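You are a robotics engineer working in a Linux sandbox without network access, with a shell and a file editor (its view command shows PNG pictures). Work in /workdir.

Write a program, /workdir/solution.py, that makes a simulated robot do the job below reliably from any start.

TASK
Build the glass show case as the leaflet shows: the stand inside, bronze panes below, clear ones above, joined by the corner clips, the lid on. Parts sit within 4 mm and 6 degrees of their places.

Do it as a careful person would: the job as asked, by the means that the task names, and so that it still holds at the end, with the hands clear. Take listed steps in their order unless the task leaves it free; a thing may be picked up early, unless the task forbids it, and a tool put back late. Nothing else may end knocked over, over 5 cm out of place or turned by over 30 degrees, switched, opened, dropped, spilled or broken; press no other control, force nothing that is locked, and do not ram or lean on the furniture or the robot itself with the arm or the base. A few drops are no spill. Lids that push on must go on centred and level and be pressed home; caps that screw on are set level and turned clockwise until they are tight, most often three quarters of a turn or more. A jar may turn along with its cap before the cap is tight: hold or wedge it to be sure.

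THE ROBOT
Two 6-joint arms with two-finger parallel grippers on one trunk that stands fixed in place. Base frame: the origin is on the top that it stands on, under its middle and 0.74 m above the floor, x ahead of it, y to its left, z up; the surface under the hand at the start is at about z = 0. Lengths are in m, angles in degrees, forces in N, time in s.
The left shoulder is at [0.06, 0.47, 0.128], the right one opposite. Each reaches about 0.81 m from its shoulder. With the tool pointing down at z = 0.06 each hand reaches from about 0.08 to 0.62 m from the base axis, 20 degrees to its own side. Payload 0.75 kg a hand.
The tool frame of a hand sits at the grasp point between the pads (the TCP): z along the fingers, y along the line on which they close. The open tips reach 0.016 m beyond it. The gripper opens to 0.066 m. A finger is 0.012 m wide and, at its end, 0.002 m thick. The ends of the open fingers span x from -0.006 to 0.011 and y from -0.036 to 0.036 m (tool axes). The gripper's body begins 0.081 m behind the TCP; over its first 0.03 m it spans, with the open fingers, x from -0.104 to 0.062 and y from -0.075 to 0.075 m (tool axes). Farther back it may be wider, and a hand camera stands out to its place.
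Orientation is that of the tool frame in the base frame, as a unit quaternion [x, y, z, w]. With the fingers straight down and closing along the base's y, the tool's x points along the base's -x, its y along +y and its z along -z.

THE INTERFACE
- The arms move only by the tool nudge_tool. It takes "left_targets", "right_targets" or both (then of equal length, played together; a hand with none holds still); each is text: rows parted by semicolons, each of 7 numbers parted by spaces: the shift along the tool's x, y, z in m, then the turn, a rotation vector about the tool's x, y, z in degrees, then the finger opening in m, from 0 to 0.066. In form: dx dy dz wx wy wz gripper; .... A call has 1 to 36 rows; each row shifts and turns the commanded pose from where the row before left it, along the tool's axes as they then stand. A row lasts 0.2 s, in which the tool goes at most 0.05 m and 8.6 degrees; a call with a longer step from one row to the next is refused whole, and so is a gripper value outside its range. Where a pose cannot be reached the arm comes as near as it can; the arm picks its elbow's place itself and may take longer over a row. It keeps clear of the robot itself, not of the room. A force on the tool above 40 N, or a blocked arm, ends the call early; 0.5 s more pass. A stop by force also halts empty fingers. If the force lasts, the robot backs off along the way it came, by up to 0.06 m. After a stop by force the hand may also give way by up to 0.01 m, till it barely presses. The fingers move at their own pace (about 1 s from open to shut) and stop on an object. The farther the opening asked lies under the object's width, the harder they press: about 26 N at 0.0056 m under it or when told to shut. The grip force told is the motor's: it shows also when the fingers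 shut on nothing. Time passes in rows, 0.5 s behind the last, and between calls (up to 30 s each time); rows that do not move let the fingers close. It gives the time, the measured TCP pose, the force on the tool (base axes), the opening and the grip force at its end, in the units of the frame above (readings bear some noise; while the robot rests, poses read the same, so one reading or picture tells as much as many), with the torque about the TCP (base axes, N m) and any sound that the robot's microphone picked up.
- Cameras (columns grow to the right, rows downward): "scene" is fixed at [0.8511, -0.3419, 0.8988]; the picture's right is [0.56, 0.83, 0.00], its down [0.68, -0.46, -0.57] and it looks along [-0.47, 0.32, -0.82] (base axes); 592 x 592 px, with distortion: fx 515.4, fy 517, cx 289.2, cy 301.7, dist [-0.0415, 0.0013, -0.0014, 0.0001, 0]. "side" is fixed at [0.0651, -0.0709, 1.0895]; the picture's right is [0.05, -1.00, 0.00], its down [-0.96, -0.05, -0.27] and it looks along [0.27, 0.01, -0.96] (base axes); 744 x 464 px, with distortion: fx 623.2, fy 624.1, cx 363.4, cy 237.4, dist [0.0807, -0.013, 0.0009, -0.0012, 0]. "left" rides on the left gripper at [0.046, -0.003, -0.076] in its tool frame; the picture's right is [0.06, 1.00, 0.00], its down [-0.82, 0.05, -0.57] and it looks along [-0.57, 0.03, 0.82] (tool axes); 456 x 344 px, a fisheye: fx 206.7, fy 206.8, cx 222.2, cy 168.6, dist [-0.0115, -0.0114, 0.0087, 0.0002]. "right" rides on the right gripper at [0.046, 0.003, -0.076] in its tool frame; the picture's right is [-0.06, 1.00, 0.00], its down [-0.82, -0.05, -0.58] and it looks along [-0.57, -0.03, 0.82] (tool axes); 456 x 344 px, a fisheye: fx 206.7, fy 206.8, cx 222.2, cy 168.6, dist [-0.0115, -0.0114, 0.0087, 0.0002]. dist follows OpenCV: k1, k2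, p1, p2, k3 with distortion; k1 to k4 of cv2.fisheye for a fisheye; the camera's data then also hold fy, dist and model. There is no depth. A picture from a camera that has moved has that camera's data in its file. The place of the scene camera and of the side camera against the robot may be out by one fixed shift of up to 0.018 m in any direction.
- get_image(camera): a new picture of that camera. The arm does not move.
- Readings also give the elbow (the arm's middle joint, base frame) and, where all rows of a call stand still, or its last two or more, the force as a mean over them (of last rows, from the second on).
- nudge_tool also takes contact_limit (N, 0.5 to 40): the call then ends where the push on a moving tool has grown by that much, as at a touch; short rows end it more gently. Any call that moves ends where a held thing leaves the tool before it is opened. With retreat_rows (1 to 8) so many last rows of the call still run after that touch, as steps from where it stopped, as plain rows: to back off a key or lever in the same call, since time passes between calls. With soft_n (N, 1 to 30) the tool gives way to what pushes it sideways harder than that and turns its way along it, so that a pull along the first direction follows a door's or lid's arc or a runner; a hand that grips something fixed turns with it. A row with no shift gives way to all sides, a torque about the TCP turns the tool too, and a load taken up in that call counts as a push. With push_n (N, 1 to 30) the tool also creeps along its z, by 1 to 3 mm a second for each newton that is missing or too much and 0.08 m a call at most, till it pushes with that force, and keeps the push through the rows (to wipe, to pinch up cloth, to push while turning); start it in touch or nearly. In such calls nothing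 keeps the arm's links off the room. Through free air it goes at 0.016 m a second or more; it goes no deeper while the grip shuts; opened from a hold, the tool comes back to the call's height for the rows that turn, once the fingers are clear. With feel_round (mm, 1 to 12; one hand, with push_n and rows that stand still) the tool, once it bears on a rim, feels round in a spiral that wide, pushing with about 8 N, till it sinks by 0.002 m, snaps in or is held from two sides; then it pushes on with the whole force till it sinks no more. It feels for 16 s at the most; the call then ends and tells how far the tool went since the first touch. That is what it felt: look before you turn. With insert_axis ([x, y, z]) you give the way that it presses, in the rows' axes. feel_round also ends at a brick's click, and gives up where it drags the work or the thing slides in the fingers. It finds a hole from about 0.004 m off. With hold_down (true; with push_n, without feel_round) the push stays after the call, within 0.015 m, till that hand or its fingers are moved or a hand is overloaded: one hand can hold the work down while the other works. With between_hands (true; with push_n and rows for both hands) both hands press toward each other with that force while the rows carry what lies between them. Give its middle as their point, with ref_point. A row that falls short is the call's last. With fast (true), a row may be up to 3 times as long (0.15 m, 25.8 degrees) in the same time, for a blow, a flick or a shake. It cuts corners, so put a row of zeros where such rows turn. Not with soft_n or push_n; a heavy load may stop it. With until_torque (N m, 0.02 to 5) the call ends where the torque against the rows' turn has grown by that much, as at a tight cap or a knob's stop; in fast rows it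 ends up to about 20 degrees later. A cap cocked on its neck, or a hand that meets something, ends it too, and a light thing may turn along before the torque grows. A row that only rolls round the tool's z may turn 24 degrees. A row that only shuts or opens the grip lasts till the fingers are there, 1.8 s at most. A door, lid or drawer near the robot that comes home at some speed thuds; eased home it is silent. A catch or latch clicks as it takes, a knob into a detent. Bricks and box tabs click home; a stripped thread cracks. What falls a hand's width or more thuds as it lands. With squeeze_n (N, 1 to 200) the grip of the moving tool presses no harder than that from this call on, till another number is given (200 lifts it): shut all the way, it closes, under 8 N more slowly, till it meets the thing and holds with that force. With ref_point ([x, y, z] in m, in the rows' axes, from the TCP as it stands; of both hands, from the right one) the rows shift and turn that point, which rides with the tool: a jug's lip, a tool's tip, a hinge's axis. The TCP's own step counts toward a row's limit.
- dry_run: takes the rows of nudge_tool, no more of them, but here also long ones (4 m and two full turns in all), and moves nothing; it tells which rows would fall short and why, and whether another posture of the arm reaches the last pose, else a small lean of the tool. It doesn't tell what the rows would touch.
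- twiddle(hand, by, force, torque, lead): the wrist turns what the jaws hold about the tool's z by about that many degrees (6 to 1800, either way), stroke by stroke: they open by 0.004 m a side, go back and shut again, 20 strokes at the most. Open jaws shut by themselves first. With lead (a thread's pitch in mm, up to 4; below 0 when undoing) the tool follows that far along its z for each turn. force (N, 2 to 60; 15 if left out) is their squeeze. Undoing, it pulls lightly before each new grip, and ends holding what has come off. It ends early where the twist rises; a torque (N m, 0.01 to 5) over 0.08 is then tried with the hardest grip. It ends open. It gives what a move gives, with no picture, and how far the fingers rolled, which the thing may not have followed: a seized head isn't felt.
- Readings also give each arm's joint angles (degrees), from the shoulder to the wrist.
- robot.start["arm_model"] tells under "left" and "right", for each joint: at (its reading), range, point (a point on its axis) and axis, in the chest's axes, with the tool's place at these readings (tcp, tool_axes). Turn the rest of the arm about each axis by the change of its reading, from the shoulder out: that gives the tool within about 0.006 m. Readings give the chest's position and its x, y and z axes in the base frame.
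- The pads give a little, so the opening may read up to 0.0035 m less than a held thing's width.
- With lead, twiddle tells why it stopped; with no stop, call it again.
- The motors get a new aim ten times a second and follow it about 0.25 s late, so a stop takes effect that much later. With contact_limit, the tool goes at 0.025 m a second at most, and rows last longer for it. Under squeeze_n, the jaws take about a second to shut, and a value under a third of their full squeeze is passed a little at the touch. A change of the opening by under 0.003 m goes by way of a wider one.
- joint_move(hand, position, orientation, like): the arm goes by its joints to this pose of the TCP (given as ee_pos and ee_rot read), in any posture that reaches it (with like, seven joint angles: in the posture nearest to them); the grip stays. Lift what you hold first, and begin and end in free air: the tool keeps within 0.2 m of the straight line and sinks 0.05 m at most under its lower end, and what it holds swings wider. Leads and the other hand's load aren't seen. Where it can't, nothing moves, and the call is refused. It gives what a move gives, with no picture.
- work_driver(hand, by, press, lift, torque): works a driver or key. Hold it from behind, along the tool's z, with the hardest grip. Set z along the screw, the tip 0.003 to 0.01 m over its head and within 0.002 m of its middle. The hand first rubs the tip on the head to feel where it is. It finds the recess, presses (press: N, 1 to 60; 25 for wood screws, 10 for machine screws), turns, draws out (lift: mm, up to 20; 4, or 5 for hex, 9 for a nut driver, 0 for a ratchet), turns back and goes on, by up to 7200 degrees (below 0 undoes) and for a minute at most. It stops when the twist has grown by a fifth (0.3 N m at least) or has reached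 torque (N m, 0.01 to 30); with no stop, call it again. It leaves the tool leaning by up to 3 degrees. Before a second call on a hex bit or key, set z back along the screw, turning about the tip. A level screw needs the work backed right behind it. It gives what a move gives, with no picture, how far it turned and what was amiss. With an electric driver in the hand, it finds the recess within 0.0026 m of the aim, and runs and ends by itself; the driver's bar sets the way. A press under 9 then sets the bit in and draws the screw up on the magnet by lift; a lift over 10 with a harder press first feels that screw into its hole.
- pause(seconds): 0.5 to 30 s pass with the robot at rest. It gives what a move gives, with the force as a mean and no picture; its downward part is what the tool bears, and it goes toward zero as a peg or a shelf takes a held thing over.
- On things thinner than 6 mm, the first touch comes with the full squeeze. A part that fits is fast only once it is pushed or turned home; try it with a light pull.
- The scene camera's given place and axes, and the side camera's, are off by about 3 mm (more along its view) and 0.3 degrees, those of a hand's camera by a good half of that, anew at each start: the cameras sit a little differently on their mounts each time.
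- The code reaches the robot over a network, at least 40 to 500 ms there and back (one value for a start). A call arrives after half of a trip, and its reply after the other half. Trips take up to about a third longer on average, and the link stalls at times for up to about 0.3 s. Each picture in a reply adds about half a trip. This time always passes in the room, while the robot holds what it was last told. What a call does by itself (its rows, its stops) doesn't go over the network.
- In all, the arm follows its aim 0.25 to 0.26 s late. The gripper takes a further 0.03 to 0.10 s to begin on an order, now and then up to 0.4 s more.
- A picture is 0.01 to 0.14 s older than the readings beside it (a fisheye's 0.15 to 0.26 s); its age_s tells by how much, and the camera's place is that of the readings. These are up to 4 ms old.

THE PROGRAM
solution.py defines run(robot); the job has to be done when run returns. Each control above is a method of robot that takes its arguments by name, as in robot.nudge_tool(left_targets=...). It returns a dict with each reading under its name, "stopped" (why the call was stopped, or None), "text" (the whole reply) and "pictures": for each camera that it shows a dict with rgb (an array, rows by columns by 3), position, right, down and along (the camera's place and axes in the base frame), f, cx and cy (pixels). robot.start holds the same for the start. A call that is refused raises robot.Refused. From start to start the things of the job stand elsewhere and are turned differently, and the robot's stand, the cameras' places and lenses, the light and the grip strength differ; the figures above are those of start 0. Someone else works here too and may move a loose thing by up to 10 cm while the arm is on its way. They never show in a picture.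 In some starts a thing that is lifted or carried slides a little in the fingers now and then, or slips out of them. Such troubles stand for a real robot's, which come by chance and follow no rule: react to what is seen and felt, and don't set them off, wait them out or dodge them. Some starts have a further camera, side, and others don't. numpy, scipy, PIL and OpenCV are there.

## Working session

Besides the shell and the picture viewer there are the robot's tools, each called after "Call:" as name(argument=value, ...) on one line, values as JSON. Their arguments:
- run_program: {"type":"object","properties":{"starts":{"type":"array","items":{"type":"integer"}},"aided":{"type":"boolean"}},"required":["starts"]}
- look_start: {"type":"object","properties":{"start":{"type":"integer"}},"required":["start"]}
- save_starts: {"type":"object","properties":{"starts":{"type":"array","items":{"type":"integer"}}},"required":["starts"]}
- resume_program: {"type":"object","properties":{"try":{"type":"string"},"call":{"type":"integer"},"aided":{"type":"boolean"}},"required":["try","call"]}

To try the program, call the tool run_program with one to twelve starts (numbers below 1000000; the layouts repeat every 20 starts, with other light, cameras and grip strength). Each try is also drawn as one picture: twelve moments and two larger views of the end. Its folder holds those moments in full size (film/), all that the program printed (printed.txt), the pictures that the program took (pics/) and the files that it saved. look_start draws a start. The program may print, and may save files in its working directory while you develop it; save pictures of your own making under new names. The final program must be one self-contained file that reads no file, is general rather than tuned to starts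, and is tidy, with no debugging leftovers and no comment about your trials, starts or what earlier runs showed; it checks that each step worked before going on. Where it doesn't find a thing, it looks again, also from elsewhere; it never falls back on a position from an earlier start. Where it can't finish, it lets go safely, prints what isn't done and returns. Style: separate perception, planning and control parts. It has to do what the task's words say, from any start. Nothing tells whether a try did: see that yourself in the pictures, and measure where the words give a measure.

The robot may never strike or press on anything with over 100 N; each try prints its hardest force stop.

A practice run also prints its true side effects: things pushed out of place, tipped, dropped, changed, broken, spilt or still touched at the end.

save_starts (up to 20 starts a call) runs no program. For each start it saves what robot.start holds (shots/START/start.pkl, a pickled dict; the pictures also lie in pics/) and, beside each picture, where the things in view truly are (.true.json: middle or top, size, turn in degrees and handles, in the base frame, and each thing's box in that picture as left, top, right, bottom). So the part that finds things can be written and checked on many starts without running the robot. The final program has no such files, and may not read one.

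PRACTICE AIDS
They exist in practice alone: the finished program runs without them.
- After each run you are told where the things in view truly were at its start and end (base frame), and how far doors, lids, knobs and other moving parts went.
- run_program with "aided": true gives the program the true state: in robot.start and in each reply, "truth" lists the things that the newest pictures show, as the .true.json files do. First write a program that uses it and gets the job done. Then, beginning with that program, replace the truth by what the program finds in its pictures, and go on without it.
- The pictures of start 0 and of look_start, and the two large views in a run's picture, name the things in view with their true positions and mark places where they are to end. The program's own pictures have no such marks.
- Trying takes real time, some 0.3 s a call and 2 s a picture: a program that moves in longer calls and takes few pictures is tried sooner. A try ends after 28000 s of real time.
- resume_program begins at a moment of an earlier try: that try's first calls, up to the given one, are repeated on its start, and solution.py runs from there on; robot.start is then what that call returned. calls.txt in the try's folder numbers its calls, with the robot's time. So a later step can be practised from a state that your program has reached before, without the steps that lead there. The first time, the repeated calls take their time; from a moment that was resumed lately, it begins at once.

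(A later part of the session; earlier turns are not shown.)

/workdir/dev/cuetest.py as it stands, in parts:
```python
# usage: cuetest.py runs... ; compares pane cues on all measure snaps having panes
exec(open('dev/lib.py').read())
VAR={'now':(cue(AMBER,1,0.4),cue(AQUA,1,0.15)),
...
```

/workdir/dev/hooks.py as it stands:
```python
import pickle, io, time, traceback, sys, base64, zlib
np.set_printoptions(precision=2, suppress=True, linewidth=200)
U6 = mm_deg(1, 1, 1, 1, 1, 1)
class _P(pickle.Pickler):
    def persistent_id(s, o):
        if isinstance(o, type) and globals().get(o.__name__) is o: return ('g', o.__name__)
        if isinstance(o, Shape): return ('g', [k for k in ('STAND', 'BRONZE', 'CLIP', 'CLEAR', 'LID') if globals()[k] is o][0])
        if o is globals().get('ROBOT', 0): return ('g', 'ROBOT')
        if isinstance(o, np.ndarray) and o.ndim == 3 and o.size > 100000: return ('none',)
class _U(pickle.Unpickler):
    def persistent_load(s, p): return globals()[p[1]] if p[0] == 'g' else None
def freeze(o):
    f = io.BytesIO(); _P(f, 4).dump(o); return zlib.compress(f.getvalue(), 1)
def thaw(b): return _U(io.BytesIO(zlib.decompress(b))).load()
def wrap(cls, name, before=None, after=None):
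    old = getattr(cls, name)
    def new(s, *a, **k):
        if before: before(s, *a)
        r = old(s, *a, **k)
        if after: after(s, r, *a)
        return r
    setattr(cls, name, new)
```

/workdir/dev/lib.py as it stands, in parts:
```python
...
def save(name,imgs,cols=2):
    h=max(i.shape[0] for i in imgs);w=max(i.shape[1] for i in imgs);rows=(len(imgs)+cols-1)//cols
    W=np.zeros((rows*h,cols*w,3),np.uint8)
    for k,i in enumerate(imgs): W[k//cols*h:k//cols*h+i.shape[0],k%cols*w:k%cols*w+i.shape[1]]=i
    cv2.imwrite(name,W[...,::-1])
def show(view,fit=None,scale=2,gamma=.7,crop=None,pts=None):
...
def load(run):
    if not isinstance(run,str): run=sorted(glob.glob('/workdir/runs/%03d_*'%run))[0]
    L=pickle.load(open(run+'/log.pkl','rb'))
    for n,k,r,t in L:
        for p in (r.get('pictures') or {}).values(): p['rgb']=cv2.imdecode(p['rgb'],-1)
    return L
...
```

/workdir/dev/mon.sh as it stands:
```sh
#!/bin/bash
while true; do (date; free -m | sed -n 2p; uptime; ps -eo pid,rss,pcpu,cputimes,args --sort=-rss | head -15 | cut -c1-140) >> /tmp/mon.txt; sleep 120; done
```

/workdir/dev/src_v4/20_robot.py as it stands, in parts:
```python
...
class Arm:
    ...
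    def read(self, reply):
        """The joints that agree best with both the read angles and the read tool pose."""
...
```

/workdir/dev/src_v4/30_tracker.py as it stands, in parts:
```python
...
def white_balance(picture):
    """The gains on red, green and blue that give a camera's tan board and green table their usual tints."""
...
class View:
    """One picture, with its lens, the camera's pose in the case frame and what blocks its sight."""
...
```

Call:
run_program(starts=[300,301,302,303,304,305,306,308,309,310,312,319], aided=true)

```text
start 300: the program ran to its end; ended at 1208 s after 472 calls; force stops 0; side effects: none; picture: runs/018_start300/film.png
truly, at the start (base frame, m): display stand middle [0.546, 0.351, 0.019], turned 83.0 degrees; case lid middle [0.364, -0.406, 0.037], turned -104.0 degrees; bronze pane middle [0.31, 0.175, 0.07], turned -90.0 degrees; clear pane middle [0.31, -0.175, 0.07], turned -90.0 degrees; corner clip middle [0.347, 0.368, 0.031], turned 16.0 degrees; bronze pane middle [0.352, 0.175, 0.07], turned -90.0 degrees; clear pane middle [0.352, -0.175, 0.07], turned -90.0 degrees; corner clip middle [0.307, 0.288, 0.031], turned 73.0 degrees; bronze pane middle [0.394, 0.175, 0.07], turned -90.0 degrees; clear pane middle [0.394, -0.175, 0.07], turned -90.0 degrees; corner clip middle [0.425, 0.382, 0.031], turned 103.0 degrees; bronze pane middle [0.436, 0.175, 0.07], turned -90.0 degrees; clear pane middle [0.436, -0.175, 0.07], turned -90.0 degrees; corner clip middle [0.389, 0.308, 0.031], turned -12.0 degrees; case plinth middle [0.305, 0.0, 0.029], turned -90.0 degrees; show case job board middle [0.335, 0.0, 0.016], turned -90.0 degrees
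truly, at the end (base frame, m): display stand middle [0.306, -0.001, 0.061], turned 45.0 degrees; case lid middle [0.306, 0.0, 0.26], turned 180.0 degrees; bronze pane middle [0.305, -0.061, 0.082], turned 0.0 degrees; clear pane middle [0.366, -0.001, 0.193], turned -90.0 degrees; corner clip middle [0.252, -0.053, 0.137], turned -180.0 degrees; bronze pane middle [0.366, 0.0, 0.082], turned -90.0 degrees; clear pane middle [0.244, -0.001, 0.193], turned -90.0 degrees; corner clip middle [0.358, 0.052, 0.137], turned 0.0 degrees; bronze pane middle [0.305, 0.061, 0.082], turned 180.0 degrees; clear pane middle [0.305, 0.061, 0.193], turned 0.0 degrees; corner clip middle [0.358, -0.053, 0.137], turned -90.0 degrees; bronze pane middle [0.244, 0.0, 0.082], turned 90.0 degrees; clear pane middle [0.305, -0.061, 0.193], turned -180.0 degrees; corner clip middle [0.252, 0.053, 0.137], turned 90.0 degrees; show case leaflet middle [0.61, -0.33, 0.133], turned -90.0 degrees
Setback: the clip is not where it was.
Setback: the stand is not where it was.
Setback: the clip is not where it was.
The show case is built.
calls 472 real 2596 in calls 1749

start 301: the program ran to its end; ended at 1212 s after 496 calls; force stops 1, the hardest at 40 N; side effects: none; picture: runs/018_start301/film.png
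truly, at the start (base frame, m): display stand middle [0.382, 0.41, 0.019], turned -172.0 degrees; case lid middle [0.307, -0.423, 0.037], turned -4.0 degrees; bronze pane middle [0.26, 0.125, 0.07], turned -90.0 degrees; clear pane middle [0.26, -0.225, 0.07], turned -90.0 degrees; corner clip middle [0.182, 0.337, 0.031], turned 101.0 degrees; bronze pane middle [0.302, 0.125, 0.07], turned -90.0 degrees; clear pane middle [0.302, -0.225, 0.07], turned -90.0 degrees; corner clip middle [0.229, 0.251, 0.031], turned -44.0 degrees; bronze pane middle [0.344, 0.125, 0.07], turned -90.0 degrees; clear pane middle [0.344, -0.225, 0.07], turned -90.0 degrees; corner clip middle [0.339, 0.407, 0.014], turned 151.0 degrees; bronze pane middle [0.386, 0.125, 0.07], turned -90.0 degrees; clear pane middle [0.386, -0.225, 0.07], turned -90.0 degrees; corner clip middle [0.335, 0.245, 0.031], turned -180.0 degrees; case plinth middle [0.255, -0.05, 0.029], turned -90.0 degrees; show case job board middle [0.285, -0.05, 0.016], turned -90.0 degrees
truly, at the end (base frame, m): display stand middle [0.255, -0.05, 0.061], turned 104.0 degrees; case lid middle [0.255, -0.048, 0.26], turned 0.0 degrees; bronze pane middle [0.254, -0.11, 0.082], turned -180.0 degrees; clear pane middle [0.254, 0.013, 0.193], turned -180.0 degrees; corner clip middle [0.201, 0.005, 0.137], turned 90.0 degrees; bronze pane middle [0.255, 0.013, 0.082], turned -180.0 degrees; clear pane middle [0.316, -0.049, 0.193], turned -90.0 degrees; corner clip middle [0.307, 0.005, 0.137], turned 0.0 degrees; bronze pane middle [0.193, -0.049, 0.082], turned -90.0 degrees; clear pane middle [0.255, -0.11, 0.193], turned -180.0 degrees; corner clip middle [0.307, -0.102, 0.137], turned -90.0 degrees; bronze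 pane middle [0.316, -0.049, 0.082], turned -90.0 degrees; clear pane middle [0.193, -0.05, 0.193], turned 90.0 degrees; corner clip middle [0.201, -0.102, 0.137], turned -180.0 degrees; show case leaflet middle [0.56, -0.38, 0.133], turned -90.0 degrees; case plinth middle [0.255, -0.049, 0.029], turned -90.0 degrees
Setback: the left arm: stopped in row 5 (left hand): the force on the tool passed its limit at 40 N (the readings are from after the stop); the commanded pose is now the measured one.
Setback: the clip is not where it was.
Setback: the fingers missed the clip.
The show case is built.
calls 496 real 2707 in calls 1885

start 302: the program ran to its end; ended at 1248 s after 470 calls; force stops 0; side effects: none; picture: runs/018_start302/film.png
truly, at the start (base frame, m): display stand middle [0.499, 0.326, 0.049], turned -139.0 degrees; case lid middle [0.325, -0.379, 0.037], turned 57.0 degrees; bronze pane middle [0.31, 0.175, 0.07], turned -90.0 degrees; clear pane middle [0.31, -0.175, 0.07], turned -90.0 degrees; corner clip middle [0.309, 0.406, 0.031], turned 150.0 degrees; bronze pane middle [0.352, 0.175, 0.07], turned -90.0 degrees; clear pane middle [0.352, -0.175, 0.07], turned -90.0 degrees; corner clip middle [0.29, 0.303, 0.031], turned 177.0 degrees; bronze pane middle [0.394, 0.175, 0.07], turned -90.0 degrees; clear pane middle [0.394, -0.175, 0.07], turned -90.0 degrees; corner clip middle [0.393, 0.444, 0.008], turned 158.0 degrees; bronze pane middle [0.436, 0.175, 0.07], turned -90.0 degrees; clear pane middle [0.436, -0.175, 0.07], turned -90.0 degrees; corner clip middle [0.404, 0.357, 0.031], turned -133.0 degrees; case plinth middle [0.305, 0.0, 0.029], turned -90.0 degrees; show case job board middle [0.335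, 0.0, 0.016], turned -90.0 degrees
truly, at the end (base frame, m): display stand middle [0.305, 0.001, 0.061], turned -169.0 degrees; case lid middle [0.306, 0.001, 0.26], turned -1.0 degrees; bronze pane middle [0.244, 0.0, 0.082], turned -90.0 degrees; clear pane middle [0.367, -0.001, 0.193], turned -91.0 degrees; corner clip middle [0.252, 0.054, 0.137], turned 90.0 degrees; bronze pane middle [0.305, -0.061, 0.082], turned 0.0 degrees; clear pane middle [0.244, 0.0, 0.193], turned -90.0 degrees; corner clip middle [0.252, -0.052, 0.137], turned 180.0 degrees; bronze pane middle [0.367, 0.0, 0.082], turned -90.0 degrees; clear pane middle [0.307, 0.062, 0.193], turned 0.0 degrees; corner clip middle [0.359, 0.053, 0.137], turned 0.0 degrees; bronze pane middle [0.305, 0.062, 0.082], turned 0.0 degrees; clear pane middle [0.305, -0.061, 0.193], turned 180.0 degrees; corner clip middle [0.358, -0.053, 0.137], turned -91.0 degrees; show case leaflet middle [0.61, -0.33, 0.133], turned -90.0 degrees
Setback: there is no free way for the left arm.
The show case is built.
calls 470 real 2692 in calls 1885

start 303: the program ran to its end; ended at 942 s after 429 calls; force stops 0; side effects: none; picture: runs/018_start303/film.png
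truly, at the start (base frame, m): display stand middle [0.418, 0.312, 0.049], turned 71.0 degrees; case lid middle [0.288, -0.396, 0.037], turned -175.0 degrees; bronze pane middle [0.26, 0.125, 0.07], turned -90.0 degrees; clear pane middle [0.26, -0.225, 0.07], turned -90.0 degrees; corner clip middle [0.233, 0.305, 0.031], turned 56.0 degrees; bronze pane middle [0.302, 0.125, 0.07], turned -90.0 degrees; clear pane middle [0.302, -0.225, 0.07], turned -90.0 degrees; corner clip middle [0.169, 0.299, 0.031], turned -132.0 degrees; bronze pane middle [0.344, 0.125, 0.07], turned -90.0 degrees; clear pane middle [0.344, -0.225, 0.07], turned -90.0 degrees; corner clip middle [0.312, 0.304, 0.031], turned 68.0 degrees; bronze pane middle [0.386, 0.125, 0.07], turned -90.0 degrees; clear pane middle [0.386, -0.225, 0.07], turned -90.0 degrees; corner clip middle [0.335, 0.245, 0.031], turned -180.0 degrees; show case leaflet middle [0.565, -0.384, 0.133], turned -89.0 degrees; case plinth middle [0.255, -0.05, 0.029], turned -90.0 degrees
truly, at the end (base frame, m): display stand middle [0.255, -0.05, 0.061], turned 11.0 degrees; case lid middle [0.254, -0.051, 0.26], turned -180.0 degrees; bronze pane middle [0.255, -0.111, 0.082], turned -180.0 degrees; clear pane middle [0.254, 0.011, 0.193], turned -180.0 degrees; corner clip middle [0.202, 0.003, 0.137], turned 90.0 degrees; bronze pane middle [0.316, -0.05, 0.082], turned -90.0 degrees; clear pane middle [0.316, -0.05, 0.193], turned -90.0 degrees; corner clip middle [0.308, -0.103, 0.137], turned -90.0 degrees; bronze pane middle [0.255, 0.011, 0.082], turned -180.0 degrees; clear pane middle [0.194, -0.051, 0.193], turned 90.0 degrees; corner clip middle [0.307, 0.003, 0.137], turned 0.0 degrees; bronze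 pane middle [0.194, -0.05, 0.082], turned -90.0 degrees; clear pane middle [0.255, -0.112, 0.193], turned 0.0 degrees; corner clip middle [0.202, -0.103, 0.137], turned -180.0 degrees; show case leaflet middle [0.565, -0.384, 0.133], turned -89.0 degrees; case plinth middle [0.255, -0.05, 0.029], turned -90.0 degrees
The show case is built.
calls 429 real 2235 in calls 1556

start 304: the program ran to its end; ended at 978 s after 330 calls; force stops 0; side effects: none; picture: runs/018_start304/film.png
truly, at the start (base frame, m): display stand middle [0.443, 0.265, 0.049], turned 168.0 degrees; case lid middle [0.29, -0.473, 0.036], turned -127.0 degrees; bronze pane middle [0.26, 0.125, 0.07], turned -90.0 degrees; clear pane middle [0.26, -0.225, 0.07], turned -90.0 degrees; corner clip middle [0.318, 0.4, 0.016], turned -166.0 degrees; bronze pane middle [0.302, 0.125, 0.07], turned -90.0 degrees; clear pane middle [0.302, -0.225, 0.07], turned -90.0 degrees; corner clip middle [0.229, 0.248, 0.031], turned -92.0 degrees; bronze pane middle [0.344, 0.125, 0.07], turned -90.0 degrees; clear pane middle [0.344, -0.225, 0.07], turned -90.0 degrees; corner clip middle [0.335, 0.339, 0.031], turned 29.0 degrees; bronze pane middle [0.386, 0.125, 0.07], turned -90.0 degrees; clear pane middle [0.386, -0.225, 0.07], turned -90.0 degrees; corner clip middle [0.34, 0.235, 0.031], turned -44.0 degrees; case plinth middle [0.255, -0.05, 0.029], turned -90.0 degrees; show case job board middle [0.285, -0.05, 0.016], turned -90.0 degrees
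truly, at the end (base frame, m): display stand middle [0.255, -0.05, 0.061], turned -177.0 degrees; case lid middle [0.29, -0.473, 0.036], turned -127.0 degrees; bronze pane middle [0.255, -0.11, 0.082], turned -180.0 degrees; clear pane middle [0.26, -0.225, 0.07], turned -90.0 degrees; corner clip middle [0.203, 0.003, 0.138], turned 90.0 degrees; bronze pane middle [0.194, -0.049, 0.082], turned -90.0 degrees; clear pane middle [0.302, -0.225, 0.07], turned -90.0 degrees; corner clip middle [0.229, 0.248, 0.031], turned -92.0 degrees; bronze pane middle [0.316, -0.049, 0.082], turned 90.0 degrees; clear pane middle [0.344, -0.225, 0.07], turned -90.0 degrees; corner clip middle [0.307, 0.003, 0.138], turned 0.0 degrees; bronze pane middle [0.255, 0.012, 0.082], turned -180.0 degrees; clear pane middle [0.386, -0.225, 0.07], turned -90.0 degrees; corner clip middle [0.34, 0.235, 0.031], turned -44.0 degrees; show case leaflet middle [0.561, -0.398, 0.133], turned -90.0 degrees; case plinth middle [0.255, -0.049, 0.029], turned -90.0 degrees
Setback: the clip is not where it was.
Setback: the clip is not where it was.
Setback: the clip is not where it was.
Setback: there is no way to move the clip.
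Setback: there is no way to move the clip.
Setback: there is no way to move the clip.
Setback: there is no way to move the clip.
Setback: there is no way to move the clip.
Setback: there is no way to move the clip.
Setback: there is no way to move the clip.
Setback: there is no way to move the clip.
Setback: there is no way to move the clip.
Setback: there is no way to move the clip.
Setback: there is no way to move the clip.
Setback: there is no way to move the clip.
Setback: there is no way to move the clip.
Giving up: too many steps have failed.
Not built in: 2 x clip, 4 x clear pane, 1 x lid.
calls 330 real 2103 in calls 1299

start 305: the program ran to its end; ended at 1128 s after 494 calls; force stops 0; side effects: none; picture: runs/018_start305/film.png
truly, at the start (base frame, m): display stand middle [0.463, 0.333, 0.049], turned 15.0 degrees; case lid middle [0.327, -0.413, 0.037], turned 145.0 degrees; bronze pane middle [0.31, 0.125, 0.07], turned -90.0 degrees; clear pane middle [0.31, -0.225, 0.07], turned -90.0 degrees; corner clip middle [0.242, 0.296, 0.031], turned -112.0 degrees; bronze pane middle [0.352, 0.125, 0.07], turned -90.0 degrees; clear pane middle [0.352, -0.225, 0.07], turned -90.0 degrees; corner clip middle [0.223, 0.229, 0.031], turned -81.0 degrees; bronze pane middle [0.394, 0.125, 0.07], turned -90.0 degrees; clear pane middle [0.394, -0.225, 0.07], turned -90.0 degrees; corner clip middle [0.33, 0.372, 0.031], turned -167.0 degrees; bronze pane middle [0.436, 0.125, 0.07], turned -90.0 degrees; clear pane middle [0.436, -0.225, 0.07], turned -90.0 degrees; corner clip middle [0.376, 0.265, 0.031], turned 75.0 degrees; case plinth middle [0.305, -0.05, 0.029], turned -90.0 degrees; show case job board middle [0.335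, -0.05, 0.016], turned -90.0 degrees
truly, at the end (base frame, m): display stand middle [0.305, -0.05, 0.061], turned -30.0 degrees; case lid middle [0.327, -0.413, 0.037], turned 145.0 degrees; bronze pane middle [0.305, -0.111, 0.082], turned -180.0 degrees; clear pane middle [0.31, -0.225, 0.07], turned -90.0 degrees; corner clip middle [0.357, 0.003, 0.138], turned 0.0 degrees; bronze pane middle [0.366, -0.05, 0.082], turned -90.0 degrees; clear pane middle [0.352, -0.225, 0.07], turned -90.0 degrees; corner clip middle [0.252, 0.002, 0.138], turned 90.0 degrees; bronze pane middle [0.305, 0.011, 0.082], turned 0.0 degrees; clear pane middle [0.394, -0.225, 0.07], turned -90.0 degrees; corner clip middle [0.253, -0.102, 0.138], turned -180.0 degrees; bronze pane middle [0.244, -0.05, 0.082], turned -90.0 degrees; clear pane middle [0.436, -0.225, 0.07], turned -90.0 degrees; corner clip middle [0.324, 0.291, 0.031], turned 139.0 degrees; show case leaflet middle [0.61, -0.38, 0.133], turned -90.0 degrees; case plinth middle [0.305, -0.05, 0.029], turned -90.0 degrees
Setback: the clip would not go in.
Setback: the clip would not go in.
Setback: there is no free way for the left arm.
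Setback: the left arm cannot reach that far.
Setback: the clip is not where it was.
Setback: the left arm cannot reach that far.
Setback: the left arm cannot reach that far.
Setback: the left arm cannot reach that far.
Setback: the left arm cannot reach that far.
Setback: the left arm cannot reach that far.
Setback: the left arm cannot reach that far.
Setback: the left arm cannot reach that far.
Setback: the left arm cannot reach that far.
Setback: the left arm cannot reach that far.
Setback: the left arm cannot reach that far.
Setback: the left arm cannot reach that far.
Giving up: too many steps have failed.
Not built in: 1 x clip, 4 x clear pane, 1 x lid.
calls 494 real 2538 in calls 1756

start 306: the program ran to its end; ended at 1355 s after 586 calls; force stops 0; side effects: none; picture: runs/018_start306/film.png
truly, at the start (base frame, m): display stand middle [0.43, 0.455, 0.019], turned 178.0 degrees; case lid middle [0.335, -0.414, 0.037], turned -177.0 degrees; bronze pane middle [0.31, 0.175, 0.07], turned -90.0 degrees; clear pane middle [0.31, -0.175, 0.07], turned -90.0 degrees; corner clip middle [0.263, 0.402, 0.031], turned -24.0 degrees; bronze pane middle [0.352, 0.175, 0.07], turned -90.0 degrees; clear pane middle [0.352, -0.175, 0.07], turned -90.0 degrees; corner clip middle [0.267, 0.343, 0.031], turned -167.0 degrees; bronze pane middle [0.394, 0.175, 0.07], turned -90.0 degrees; clear pane middle [0.394, -0.175, 0.07], turned -90.0 degrees; corner clip middle [0.333, 0.419, 0.031], turned -50.0 degrees; bronze pane middle [0.436, 0.175, 0.07], turned -90.0 degrees; clear pane middle [0.436, -0.175, 0.07], turned -90.0 degrees; corner clip middle [0.334, 0.331, 0.031], turned -52.0 degrees; case plinth middle [0.305, 0.0,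 0.029], turned -90.0 degrees; show case job board middle [0.335, 0.0, 0.016], turned -90.0 degrees
truly, at the end (base frame, m): display stand middle [0.306, 0.0, 0.061], turned 81.0 degrees; case lid middle [0.304, -0.001, 0.26], turned -90.0 degrees; bronze pane middle [0.306, -0.061, 0.082], turned 0.0 degrees; clear pane middle [0.305, -0.062, 0.193], turned 180.0 degrees; corner clip middle [0.252, -0.053, 0.137], turned -180.0 degrees; bronze pane middle [0.366, 0.0, 0.082], turned -90.0 degrees; clear pane middle [0.366, -0.001, 0.193], turned -90.0 degrees; corner clip middle [0.358, -0.053, 0.137], turned -90.0 degrees; bronze pane middle [0.244, 0.0, 0.082], turned 90.0 degrees; clear pane middle [0.243, 0.0, 0.193], turned -90.0 degrees; corner clip middle [0.358, 0.052, 0.137], turned 0.0 degrees; bronze pane middle [0.305, 0.061, 0.082], turned -180.0 degrees; clear pane middle [0.305, 0.061, 0.193], turned 0.0 degrees; corner clip middle [0.252, 0.053, 0.137], turned 90.0 degrees; show case leaflet middle [0.61, -0.33, 0.133], turned -90.0 degrees
Setback: the clip is not where it was.
Setback: the clip would not go in.
Setback: the clip is not where it was.
The show case is built.
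calls 586 real 2940 in calls 2080

start 308: the program ran to its end; ended at 1549 s after 570 calls; force stops 0; side effects: none; picture: runs/018_start308/film.png
truly, at the start (base frame, m): display stand middle [0.445, 0.239, 0.049], turned -21.0 degrees; case lid middle [0.342, -0.467, 0.037], turned -144.0 degrees; bronze pane middle [0.26, 0.125, 0.07], turned -90.0 degrees; clear pane middle [0.26, -0.225, 0.07], turned -90.0 degrees; corner clip middle [0.223, 0.323, 0.031], turned 51.0 degrees; bronze pane middle [0.302, 0.125, 0.07], turned -90.0 degrees; clear pane middle [0.302, -0.225, 0.07], turned -90.0 degrees; corner clip middle [0.266, 0.254, 0.031], turned 100.0 degrees; bronze pane middle [0.344, 0.125, 0.07], turned -90.0 degrees; clear pane middle [0.344, -0.225, 0.07], turned -90.0 degrees; corner clip middle [0.294, 0.412, 0.008], turned -169.0 degrees; bronze pane middle [0.386, 0.125, 0.07], turned -90.0 degrees; clear pane middle [0.386, -0.225, 0.07], turned -90.0 degrees; corner clip middle [0.345, 0.29, 0.031], turned -28.0 degrees; case plinth middle [0.255, -0.05, 0.029], turned -90.0 degrees; show case job board middle [0.285, -0.05, 0.016], turned -90.0 degrees
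truly, at the end (base frame, m): display stand middle [0.255, -0.05, 0.061], turned 24.0 degrees; case lid middle [0.342, -0.467, 0.037], turned -144.0 degrees; bronze pane middle [0.255, -0.11, 0.082], turned -180.0 degrees; clear pane middle [0.26, -0.225, 0.07], turned -90.0 degrees; corner clip middle [0.307, 0.003, 0.138], turned 1.0 degrees; bronze pane middle [0.316, -0.05, 0.082], turned -90.0 degrees; clear pane middle [0.302, -0.225, 0.07], turned -90.0 degrees; corner clip middle [0.316, 0.276, 0.031], turned -82.0 degrees; bronze pane middle [0.254, 0.012, 0.082], turned -180.0 degrees; clear pane middle [0.344, -0.225, 0.07], turned -90.0 degrees; corner clip middle [0.164, 0.11, 0.029], turned 178.0 degrees; bronze pane middle [0.194, -0.049, 0.082], turned -90.0 degrees; clear pane middle [0.386, -0.225, 0.07], turned -90.0 degrees; corner clip middle [0.203, -0.101, 0.138], turned -180.0 degrees; show case leaflet middle [0.56, -0.38, 0.133], turned -90.0 degrees; case plinth middle [0.255, -0.049, 0.029], turned -90.0 degrees
Setback: the right arm: stopped in row 1 (left hand): the held thing left the tool; the commanded pose is now the measured one.
Setback: there is no free way for the left arm.
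Setback: the clip is not where it was.
Setback: the left arm: stopped in row 6 (left hand): the held thing left the tool; the commanded pose is now the measured one.
Setback: the fingers missed the clip.
Setback: the clip is not where it was.
Setback: the clip is not where it was.
Setback: the clip is not where it was.
Setback: the clip is not where it was.
Setback: the clip is not where it was.
Setback: the clip is not where it was.
Setback: the clip is not where it was.
Setback: the clip is not where it was.
Setback: the clip is not where it was.
Setback: the clip is not where it was.
Setback: the clip is not where it was.
Giving up: too many steps have failed.
Not built in: 2 x clip, 4 x clear pane, 1 x lid.
calls 570 real 3002 in calls 2111

start 309: the program ran to its end; ended at 1185 s after 483 calls; force stops 0; side effects: none; picture: runs/018_start309/film.png
truly, at the start (base frame, m): display stand middle [0.387, 0.254, 0.049], turned 132.0 degrees; case lid middle [0.298, -0.485, 0.034], turned 1.0 degrees; bronze pane middle [0.26, 0.125, 0.07], turned -90.0 degrees; clear pane middle [0.26, -0.225, 0.07], turned -90.0 degrees; corner clip middle [0.242, 0.396, 0.016], turned 174.0 degrees; bronze pane middle [0.302, 0.125, 0.07], turned -90.0 degrees; clear pane middle [0.302, -0.225, 0.07], turned -90.0 degrees; corner clip middle [0.196, 0.269, 0.031], turned 113.0 degrees; bronze pane middle [0.344, 0.125, 0.07], turned -90.0 degrees; clear pane middle [0.344, -0.225, 0.07], turned -90.0 degrees; corner clip middle [0.303, 0.39, 0.016], turned -145.0 degrees; bronze pane middle [0.386, 0.125, 0.07], turned -90.0 degrees; clear pane middle [0.386, -0.225, 0.07], turned -90.0 degrees; corner clip middle [0.316, 0.264, 0.031], turned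 -144.0 degrees; show case leaflet middle [0.56, -0.38, 0.133], turned -90.0 degrees; case plinth middle [0.255, -0.05, 0.029], turned -90.0 degrees
truly, at the end (base frame, m): display stand middle [0.255, -0.051, 0.061], turned 131.0 degrees; case lid middle [0.255, -0.051, 0.26], turned 180.0 degrees; bronze pane middle [0.255, -0.111, 0.082], turned -180.0 degrees; clear pane middle [0.254, 0.011, 0.193], turned -180.0 degrees; corner clip middle [0.202, -0.103, 0.137], turned -180.0 degrees; bronze pane middle [0.316, -0.05, 0.082], turned -90.0 degrees; clear pane middle [0.316, -0.049, 0.193], turned -90.0 degrees; corner clip middle [0.308, -0.103, 0.137], turned -90.0 degrees; bronze pane middle [0.255, 0.011, 0.082], turned -180.0 degrees; clear pane middle [0.194, -0.049, 0.193], turned 90.0 degrees; corner clip middle [0.202, 0.003, 0.137], turned 90.0 degrees; bronze pane middle [0.194, -0.05, 0.082], turned -90.0 degrees; clear pane middle [0.254, -0.112, 0.193], turned 0.0 degrees; corner clip middle [0.308, 0.004, 0.137], turned 0.0 degrees; show case leaflet middle [0.56, -0.38, 0.133], turned -90.0 degrees; case plinth middle [0.255, -0.05, 0.029], turned -90.0 degrees
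Setback: the clip would not go in.
The show case is built.
calls 483 real 2633 in calls 1866

start 310: the program ran to its end; ended at 1111 s after 514 calls; force stops 0; side effects: none; picture: runs/018_start310/film.png
truly, at the start (base frame, m): display stand middle [0.404, 0.319, 0.049], turned 61.0 degrees; case lid middle [0.31, -0.426, 0.037], turned 129.0 degrees; bronze pane middle [0.26, 0.125, 0.07], turned -90.0 degrees; clear pane middle [0.26, -0.225, 0.07], turned -90.0 degrees; corner clip middle [0.206, 0.407, 0.014], turned 24.0 degrees; bronze pane middle [0.302, 0.125, 0.07], turned -90.0 degrees; clear pane middle [0.302, -0.225, 0.07], turned -90.0 degrees; corner clip middle [0.243, 0.293, 0.031], turned 100.0 degrees; bronze pane middle [0.344, 0.125, 0.07], turned -90.0 degrees; clear pane middle [0.344, -0.225, 0.07], turned -90.0 degrees; corner clip middle [0.375, 0.403, 0.016], turned 120.0 degrees; bronze pane middle [0.386, 0.125, 0.07], turned -90.0 degrees; clear pane middle [0.386, -0.225, 0.07], turned -90.0 degrees; corner clip middle [0.324, 0.269, 0.031], turned 102.0 degrees; case plinth middle [0.255, -0.05, 0.029], turned -90.0 degrees; show case job board middle [0.285, -0.05, 0.016], turned -90.0 degrees
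truly, at the end (base frame, m): display stand middle [0.255, -0.05, 0.061], turned 16.0 degrees; case lid middle [0.255, -0.048, 0.26], turned 90.0 degrees; bronze pane middle [0.256, -0.112, 0.082], turned -180.0 degrees; clear pane middle [0.256, 0.012, 0.193], turned 180.0 degrees; corner clip middle [0.308, -0.104, 0.137], turned 0.0 degrees; bronze pane middle [0.194, -0.05, 0.082], turned -90.0 degrees; clear pane middle [0.316, -0.051, 0.193], turned -90.0 degrees; corner clip middle [0.308, 0.003, 0.137], turned 0.0 degrees; bronze pane middle [0.256, 0.011, 0.082], turned 0.0 degrees; clear pane middle [0.193, -0.049, 0.193], turned 90.0 degrees; corner clip middle [0.202, 0.003, 0.137], turned 90.0 degrees; bronze pane middle [0.316, -0.05, 0.082], turned -90.0 degrees; clear pane middle [0.256, -0.111, 0.193], turned -180.0 degrees; corner clip middle [0.202, -0.104, 0.137], turned 180.0 degrees; show case leaflet middle [0.56, -0.38, 0.133], turned -90.0 degrees; case plinth middle [0.255, -0.05, 0.029], turned -90.0 degrees
The show case is built.
calls 514 real 2561 in calls 1910

start 312: the program ran to its end; ended at 1101 s after 463 calls; force stops 0; side effects: none; picture: runs/018_start312/film.png
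truly, at the start (base frame, m): display stand middle [0.535, 0.374, 0.034], turned -126.0 degrees; case lid middle [0.382, -0.412, 0.037], turned 113.0 degrees; bronze pane middle [0.31, 0.175, 0.07], turned -90.0 degrees; clear pane middle [0.31, -0.175, 0.07], turned -90.0 degrees; corner clip middle [0.315, 0.399, 0.031], turned 103.0 degrees; bronze pane middle [0.352, 0.175, 0.07], turned -90.0 degrees; clear pane middle [0.352, -0.175, 0.07], turned -90.0 degrees; corner clip middle [0.291, 0.3, 0.031], turned 137.0 degrees; bronze pane middle [0.394, 0.175, 0.07], turned -90.0 degrees; clear pane middle [0.394, -0.175, 0.07], turned -90.0 degrees; corner clip middle [0.364, 0.414, 0.031], turned 15.0 degrees; bronze pane middle [0.436, 0.175, 0.07], turned -90.0 degrees; clear pane middle [0.436, -0.175, 0.07], turned -90.0 degrees; corner clip middle [0.385, 0.295, 0.031], turned -180.0 degrees; case plinth middle [0.305, 0.0, 0.029], turned -90.0 degrees; show case job board middle [0.335, 0.0, 0.016], turned -90.0 degrees
truly, at the end (base frame, m): display stand middle [0.305, 0.0, 0.061], turned -67.0 degrees; case lid middle [0.305, -0.001, 0.26], turned 89.0 degrees; bronze pane middle [0.244, 0.001, 0.082], turned -90.0 degrees; clear pane middle [0.366, 0.0, 0.193], turned -90.0 degrees; corner clip middle [0.358, -0.053, 0.137], turned -90.0 degrees; bronze pane middle [0.305, -0.061, 0.082], turned 0.0 degrees; clear pane middle [0.244, 0.001, 0.193], turned -90.0 degrees; corner clip middle [0.252, 0.053, 0.137], turned 90.0 degrees; bronze pane middle [0.366, 0.0, 0.082], turned -90.0 degrees; clear pane middle [0.305, 0.061, 0.193], turned 0.0 degrees; corner clip middle [0.358, 0.053, 0.137], turned 0.0 degrees; bronze pane middle [0.305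, 0.061, 0.082], turned 180.0 degrees; clear pane middle [0.304, -0.062, 0.193], turned 180.0 degrees; corner clip middle [0.252, -0.053, 0.137], turned -180.0 degrees; show case leaflet middle [0.61, -0.33, 0.133], turned -90.0 degrees
Setback: there is no free way for the left arm.
The show case is built.
calls 463 real 2527 in calls 1743

start 319: the program ran to its end; ended at 1297 s after 564 calls; force stops 0; side effects: none; picture: runs/018_start319/film.png
truly, at the start (base frame, m): display stand middle [0.47, 0.348, 0.034], turned -51.0 degrees; case lid middle [0.292, -0.464, 0.037], turned 142.0 degrees; bronze pane middle [0.26, 0.125, 0.07], turned -90.0 degrees; clear pane middle [0.26, -0.225, 0.07], turned -90.0 degrees; corner clip middle [0.214, 0.33, 0.031], turned -32.0 degrees; bronze pane middle [0.302, 0.125, 0.07], turned -90.0 degrees; clear pane middle [0.302, -0.225, 0.07], turned -90.0 degrees; corner clip middle [0.292, 0.225, 0.031], turned -80.0 degrees; bronze pane middle [0.344, 0.125, 0.07], turned -90.0 degrees; clear pane middle [0.344, -0.225, 0.07], turned -90.0 degrees; corner clip middle [0.314, 0.408, 0.016], turned -70.0 degrees; bronze pane middle [0.386, 0.125, 0.07], turned -90.0 degrees; clear pane middle [0.386, -0.225, 0.07], turned -90.0 degrees; corner clip middle [0.335, 0.245, 0.031], turned -180.0 degrees; case plinth middle [0.255, -0.05, 0.029], turned -90.0 degrees; show case job board middle [0.285, -0.05, 0.016], turned -90.0 degrees
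truly, at the end (base frame, m): display stand middle [0.256, -0.051, 0.061], turned -5.0 degrees; case lid middle [0.255, -0.05, 0.26], turned 0.0 degrees; bronze pane middle [0.255, -0.112, 0.082], turned -180.0 degrees; clear pane middle [0.317, -0.05, 0.193], turned -90.0 degrees; corner clip middle [0.309, 0.003, 0.137], turned 0.0 degrees; bronze pane middle [0.317, -0.05, 0.082], turned -90.0 degrees; clear pane middle [0.255, -0.111, 0.193], turned 0.0 degrees; corner clip middle [0.203, 0.003, 0.137], turned 90.0 degrees; bronze pane middle [0.255, 0.011, 0.082], turned -180.0 degrees; clear pane middle [0.256, 0.011, 0.193], turned 180.0 degrees; corner clip middle [0.309, -0.103, 0.137], turned -90.0 degrees; bronze pane middle [0.194, -0.05, 0.082], turned -90.0 degrees; clear pane middle [0.194, -0.05, 0.193], turned 90.0 degrees; corner clip middle [0.203, -0.103, 0.137], turned -180.0 degrees; show case leaflet middle [0.561, -0.401, 0.133], turned -90.0 degrees; case plinth middle [0.255, -0.05, 0.029], turned -90.0 degrees
Setback: the stand is not where it was.
Setback: the clip is not where it was.
Setback: the clip is not where it was.
Setback: the clip is not where it was.
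Setback: the clip is not where it was.
Setback: the clip is not where it was.
The show case is built.
calls 564 real 2815 in calls 2024
```

```bash
cd /workdir; sed -n 1,40p /tmp/mon.txt | cut -c1-120 | head -45; for n in 304; do grep -v "moved\|judged\|meas \|hold \|lined" runs/018_start$n/trace.txt | sed -n '/FETCH clip/,$p' | cut -c1-170 | head -70; done
```

```text
184 FETCH clip left from 84.1 401.7 31.2 rest 0 lean 0 t 1157
186 TROUBLE the clip is not where it was
186 recover
190 search
232 FETCH clip left from 57.3 439.6 16.1 rest 0 lean 0 t 1466
234 TROUBLE the clip is not where it was
234 recover
236 search
260 FETCH clip left from 57.3 439.6 16.1 rest 0 lean 0 t 1670
266 DELIVER left to -61.0 61.0 138.0 final cost 0.4 lean 0
266 insert
271   watcher at 12.4 -133.1 97.4
273   survey keys -1.6 -2.1 25.6 | -1.7 -2.2 25.7 rot 0.7 -0.1 0.3 seat 0.1 0.1 -0.1 -0.0 0.0 -0.0 w 10.6
277   survey keys -0.9 -0.2 18.0 | -0.8 -0.1 18.0 rot 1.5 -1.4 -0.3 seat 0.0 0.2 -0.1 -0.0 0.0 0.0 w 10.6
282   survey keys -1.7 -1.3 22.6 | -1.8 -1.4 23.2 rot 0.1 2.2 0.4 seat 0.1 -0.0 -0.1 -0.0 0.0 0.0 w 10.6
286    stroked, above aim by -1.7 at -53.4 54.4 127.2
289   survey keys -0.1 0.1 -0.5 | -0.3 -0.1 -0.7 rot 0.1 -1.1 0.8 seat 0.6 -0.1 -0.1 -0.0 0.0 0.1 w 10.6
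289   ENTERED
289 true_up
289 let_go
293 CHECKED clip 0.7 -0.1 0.0 0.4 1.1 -0.9
293 FETCH clip left from 84.1 401.7 31.2 rest 0 lean 15 t 1819
299 DELIVER left to 61.0 61.0 138.0 final cost 0.6 lean 15
299 insert
303   watcher at -11.8 -189.2 84.7
305   survey keys -1.1 1.5 24.2 | -1.1 1.5 24.7 rot 1.3 0.4 -0.2 seat -0.2 0.1 -0.1 0.0 0.0 -0.0 w 10.5
310   survey keys -0.4 -1.4 22.7 | -0.5 -1.6 22.2 rot -1.0 -1.0 0.5 seat -0.1 0.1 -0.0 0.0 0.0 -0.0 w 10.5
311    stroked, above aim by 0.1 at 53.5 54.2 129.1
314   survey keys -0.4 0.5 0.4 | -0.4 0.5 0.8 rot 1.0 0.5 -0.1 seat 0.7 -0.1 -0.0 -0.0 -0.0 0.1 w 10.5
314   ENTERED
314 true_up
314 let_go
318 CHECKED clip -0.0 -0.2 0.1 1.1 0.9 0.6
318 FETCH clip left from -29.1 292.9 20.6 rest 1 lean 60 t 1923
320 TROUBLE the clip is not where it was
320 recover
322 search
328 TROUBLE there is no way to move the clip
328 recover
328 TROUBLE there is no way to move the clip
328 recover
328 TROUBLE there is no way to move the clip
328 recover
328 TROUBLE there is no way to move the clip
328 recover
328 TROUBLE there is no way to move the clip
328 recover
328 TROUBLE there is no way to move the clip
328 recover
328 TROUBLE there is no way to move the clip
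328 recover
328 TROUBLE there is no way to move the clip
328 recover
328 TROUBLE there is no way to move the clip
328 recover
328 TROUBLE there is no way to move the clip
328 recover
328 TROUBLE there is no way to move the clip
328 recover
328 TROUBLE there is no way to move the clip
328 recover
328 TROUBLE there is no way to move the clip
328 finish
328 recoversed: can't read /tmp/mon.txt: No such file or directory
```

View /workdir/runs/018_start300/film.png

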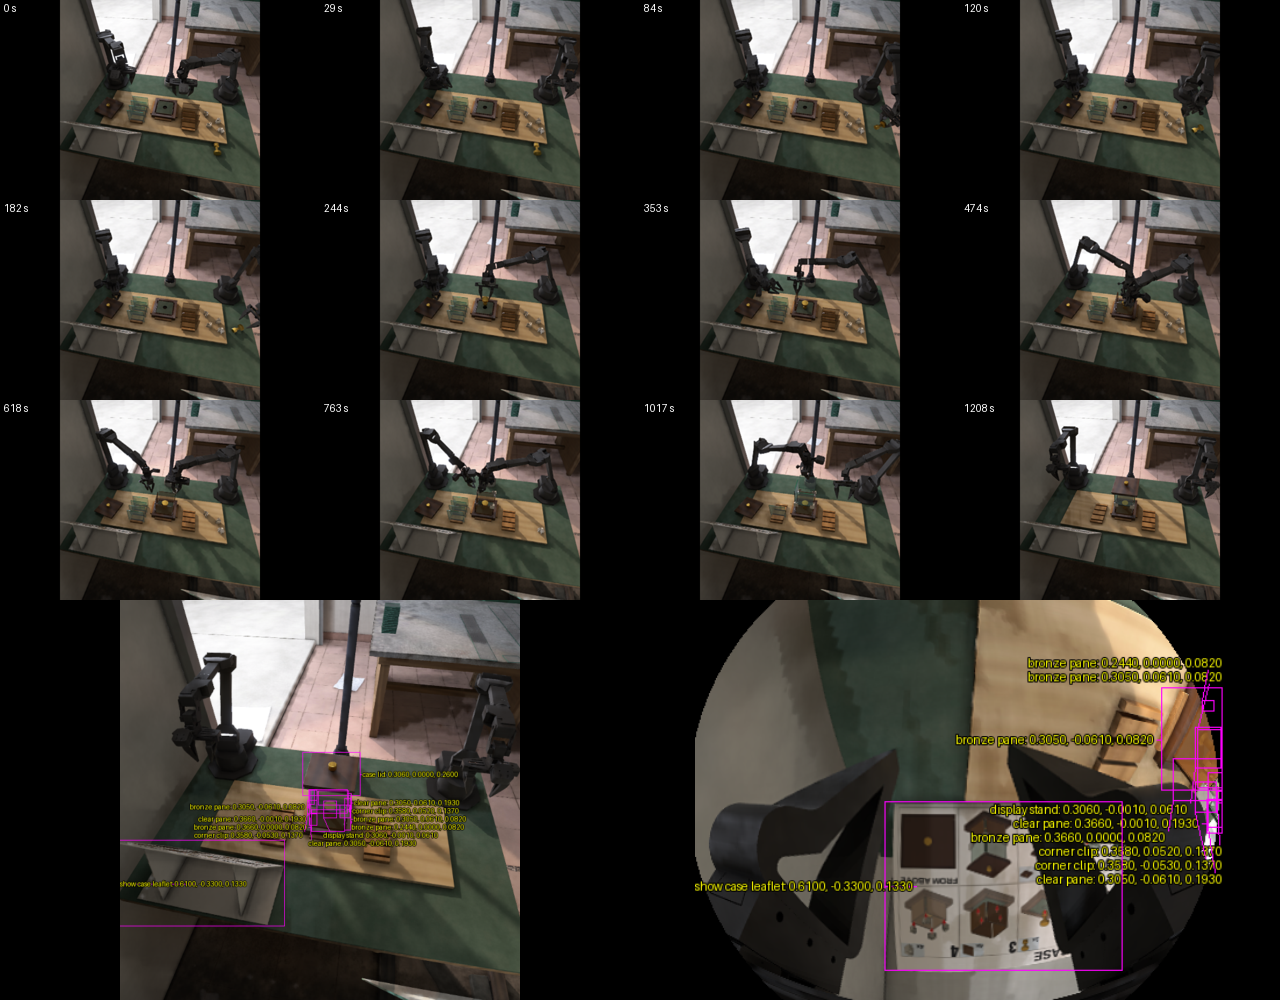

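```bash
cd /workdir; pgrep -af mon.sh; for d in runs/018_*; do echo "== $d"; grep EXPLORED $d/trace.txt | cut -c1-220; grep -B3 "TROUBLE the .* is not where" $d/trace.txt | grep -v "moved\|^--" | cut -c1-120 | head -24; done
```

```text
== runs/018_start300
22 EXPLORED lid 58.9 -406.6 15.0 | stand 208.6 352.9 14.1 | clip 110.5 389.3 30.7 | clip 48.1 379.8 30.6 | clip 94.3 315.2 30.8 | clip -4.3 299.6 30.8
38    meas stand sup 0.63 n 125 d 0.1 -0.3 -0.6 -0.4 0.3 0.0
38    judged stand 1.68 96.9 469.9 14.8
38 TROUBLE the clip is not where it was
49   unlocated left
49    meas stand sup 0.30 n 122 d 0.0 -0.5 -0.6 -0.3 0.3 0.0
49    judged stand 0.97 97.1 470.0 14.8
49 TROUBLE the stand is not where it was
58    meas stand sup 0.58 n 84 d -0.1 -2.4 -1.7 -2.1 0.2 0.2
58    judged stand 1.60 98.6 468.1 14.4
58 TROUBLE the clip is not where it was
== runs/018_start301
22 EXPLORED lid 51.1 -373.2 15.4 | stand 126.8 426.3 12.5 | clip 81.2 469.0 15.5 | clip -14.5 301.7 31.2 | clip -83.2 395.7 30.7 | clip 70.8 286.3 31.2
234   unlocated left
234    meas clip sup 0.20 n 50 d -3.6 0.6 0.1 -0.0 -0.0 0.5
234    judged clip 0.54 83.4 471.8 15.4
234 TROUBLE the clip is not where it was
== runs/018_start302
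22 EXPLORED lid 19.4 -379.7 15.2 | stand 194.2 325.4 14.4 | clip 88.3 444.9 20.9 | clip -8.0 403.5 31.4 | clip 99.2 345.5 31.0 | clip -23.8 295.7 31.0
== runs/018_start303
22 EXPLORED lid 32.7 -346.1 15.2 | stand 164.2 362.4 14.6 | clip 51.7 365.8 30.8 | clip 71.1 286.4 31.0 | clip -24.5 367.7 31.1 | clip -85.7 337.8 31.0
== runs/018_start304
22 EXPLORED lid 34.1 -420.4 16.1 | stand 188.3 315.3 14.3 | clip 57.3 439.6 16.1 | clip 84.1 401.7 31.2
186    meas clip sup 0.69 n 48 d 0.2 0.1 0.0 0.1 -0.1 -0.6
186    judged clip 1.93 83.9 401.5 31.2
186 TROUBLE the clip is not where it was
234    meas clip sup 0.69 n 42 d -0.4 -0.8 0.1 0.0 0.0 -0.6
234    judged clip 2.28 57.1 438.8 16.2
234 TROUBLE the clip is not where it was
320    meas clip sup 0.12 n 62 d -2.5 0.1 1.0 -0.0 0.2 0.2
320    judged clip -0.45 -27.7 290.5 20.7
320 TROUBLE the clip is not where it was
== runs/018_start305
22 EXPLORED lid 21.3 -363.3 15.0 | stand 158.9 384.1 14.8 | clip 18.0 413.0 31.2 | clip -60.1 335.2 31.0
441    meas clip sup 0.17 n 61 d -2.6 0.3 1.2 0.0 -2.3 -0.1
441    judged clip 0.49 74.5 324.3 21.1
441 TROUBLE the clip is not where it was
== runs/018_start306
22 EXPLORED lid 29.8 -415.2 14.6 | stand 123.3 421.9 12.6 | clip -43.9 333.5 30.9
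42   unlocated left
42    meas stand sup 0.53 n 140 d -1.4 -0.7 0.3 -1.0 2.6 0.1
42    judged stand 1.43 124.0 422.0 14.0
42 TROUBLE the clip is not where it was
328    meas clip sup 0.67 n 78 d -0.1 -0.4 -0.3 -0.0 0.1 -0.6
328    judged clip 2.12 -43.9 333.1 30.6
328 TROUBLE the clip is not where it was
== runs/018_start308
22 EXPLORED lid 86.0 -417.8 15.9 | stand 190.0 289.1 14.2 | clip 39.0 461.8 21.0 | clip -32.7 384.9 30.9 | clip 0.4 311.1 30.9 | clip 102.7 344.1 31.1
385    meas clip sup 0.38 n 74 d 2.8 0.3 0.3 0.1 -0.1 -0.5
385    judged clip 0.54 71.5 317.3 30.8
385 TROUBLE the clip is not where it was
460    meas clip sup 0.04 n 56 d 0.0 -3.4 0.0 0.0 0.0 -6.8
460    judged clip 0.33 -106.5 149.4 30.5
460 TROUBLE the clip is not where it was
477    meas clip sup 0.26 n 65 d -1.1 -0.1 -0.9 0.0 5.6 0.0
477    judged clip 0.42 -82.6 155.4 21.0
477 TROUBLE the clip is not where it was
487    meas clip sup 0.20 n 66 d -0.3 -0.1 -0.9 0.0 2.2 0.1
487    judged clip 0.29 -83.6 155.8 21.4
487 TROUBLE the clip is not where it was
497    meas clip sup 0.24 n 76 d -0.2 0.0 -0.9 0.0 0.1 0.0
497    judged clip 0.35 -83.7 156.0 21.4
497 TROUBLE the clip is not where it was
507    meas clip sup 0.18 n 67 d -0.7 -0.1 -0.8 0.0 1.8 0.1
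507    judged clip 0.29 -83.2 156.0 21.4
507 TROUBLE the clip is not where it was
517    meas clip sup 0.22 n 68 d -0.4 -0.1 -0.7 0.1 2.6 0.1
517    judged clip 0.30 -83.6 156.1 21.4
517 TROUBLE the clip is not where it was
527    meas clip sup 0.25 n 77 d -0.4 -0.0 -0.6 0.1 0.8 -0.0
527    judged clip 0.39 -83.5 156.4 21.5
527 TROUBLE the clip is not where it was
== runs/018_start309
22 EXPLORED lid 42.4 -431.4 13.0 | stand 132.4 304.8 14.9 | clip -22.7 439.5 15.7 | clip 45.9 428.9 16.5 | clip 59.1 302.4 30.9 | clip -71.1 324.7 30.6
== runs/018_start310
22 EXPLORED lid 54.2 -376.6 16.2 | stand 149.3 369.3 14.3 | clip -40.6 461.5 5.9 | clip 108.6 456.2 16.0 | clip -22.0 350.7 31.0 | clip 59.3 326.8 30.9
== runs/018_start312
22 EXPLORED lid 76.5 -412.6 15.7 | stand 230.5 374.8 -0.5 | clip 0.4 406.8 31.2 | clip -26.1 300.3 30.8 | clip 65.2 425.8 31.1 | clip 70.9 286.8 31.1
== runs/018_start319
22 EXPLORED lid 36.5 -414.7 15.8 | clip 70.0 454.5 15.6 | clip -29.8 384.5 30.9 | clip 70.7 286.2 30.9 | clip 46.8 268.3 30.7
30   unlocated left
30    meas stand sup 0.14 n 95 d -0.5 -0.7 -3.0 -3.4 0.1 0.4
30    judged stand -0.09 213.4 395.7 15.2
30 TROUBLE the stand is not where it was
299    meas clip sup 0.46 n 75 d 0.0 0.3 0.1 0.0 -0.1 -0.2
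299    judged clip 0.94 70.7 286.4 31.0
299 TROUBLE the clip is not where it was
308    meas clip sup 0.49 n 76 d -0.2 0.4 0.0 0.1 -0.1 -0.1
308    judged clip 0.98 70.6 286.8 31.3
308 TROUBLE the clip is not where it was
317    meas clip sup 0.47 n 77 d -0.4 0.4 0.0 0.1 -0.1 -0.7
317    judged clip 0.98 70.6 286.6 31.3
317 TROUBLE the clip is not where it was
326    meas clip sup 0.46 n 77 d 0.1 0.3 0.2 0.1 -0.2 0.3
326    judged clip 0.92 71.0 286.7 31.5
326 TROUBLE the clip is not where it was
335    meas clip sup 0.49 n 77 d 0.3 0.2 0.3 0.1 -0.2 1.2
335    judged clip 0.99 71.2 286.5 31.6
335 TROUBLE the clip is not where it was
```

```bash
cd /workdir; cat > dev/pic.py <<'EOF'
# usage: pic.py run:start:call ... [s=scale] [c=cols] -> v/a.png (white-balanced pictures)
exec(open('dev/lib.py').read())
ims=[];opt=dict(a.split('=') for a in sys.argv[1:] if '=' in a);cache={}
for a in sys.argv[1:]:
    if '=' in a: continue
    r,s,cs=a.split(':');d='runs/%03d_start%s'%(int(r),s)
    if d not in cache: cache={d:load(d)}
    L=cache[d]
    for c in cs.split(','):
        c=int(c);cam=L[c][1]['camera'];v=View(L[c][2]['pictures'][cam],white_balance(L[0][2]['pictures'][cam]))
        im=show(v,None,float(opt.get('s',1.4)),float(opt.get('g',1)));cv2.putText(im,f'{s}:{c}',(4,16),0,.55,(255,255,0),1);ims.append(im)
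save('v/a.png',ims,int(opt.get('c',2)))
EOF
python3 dev/pic.py 18:304:186 18:300:38,49 18:319:299,30 18:301:234 18:305:441 18:306:42 18:308:477 c=3 s=1.3
```

```text
(no output)
```

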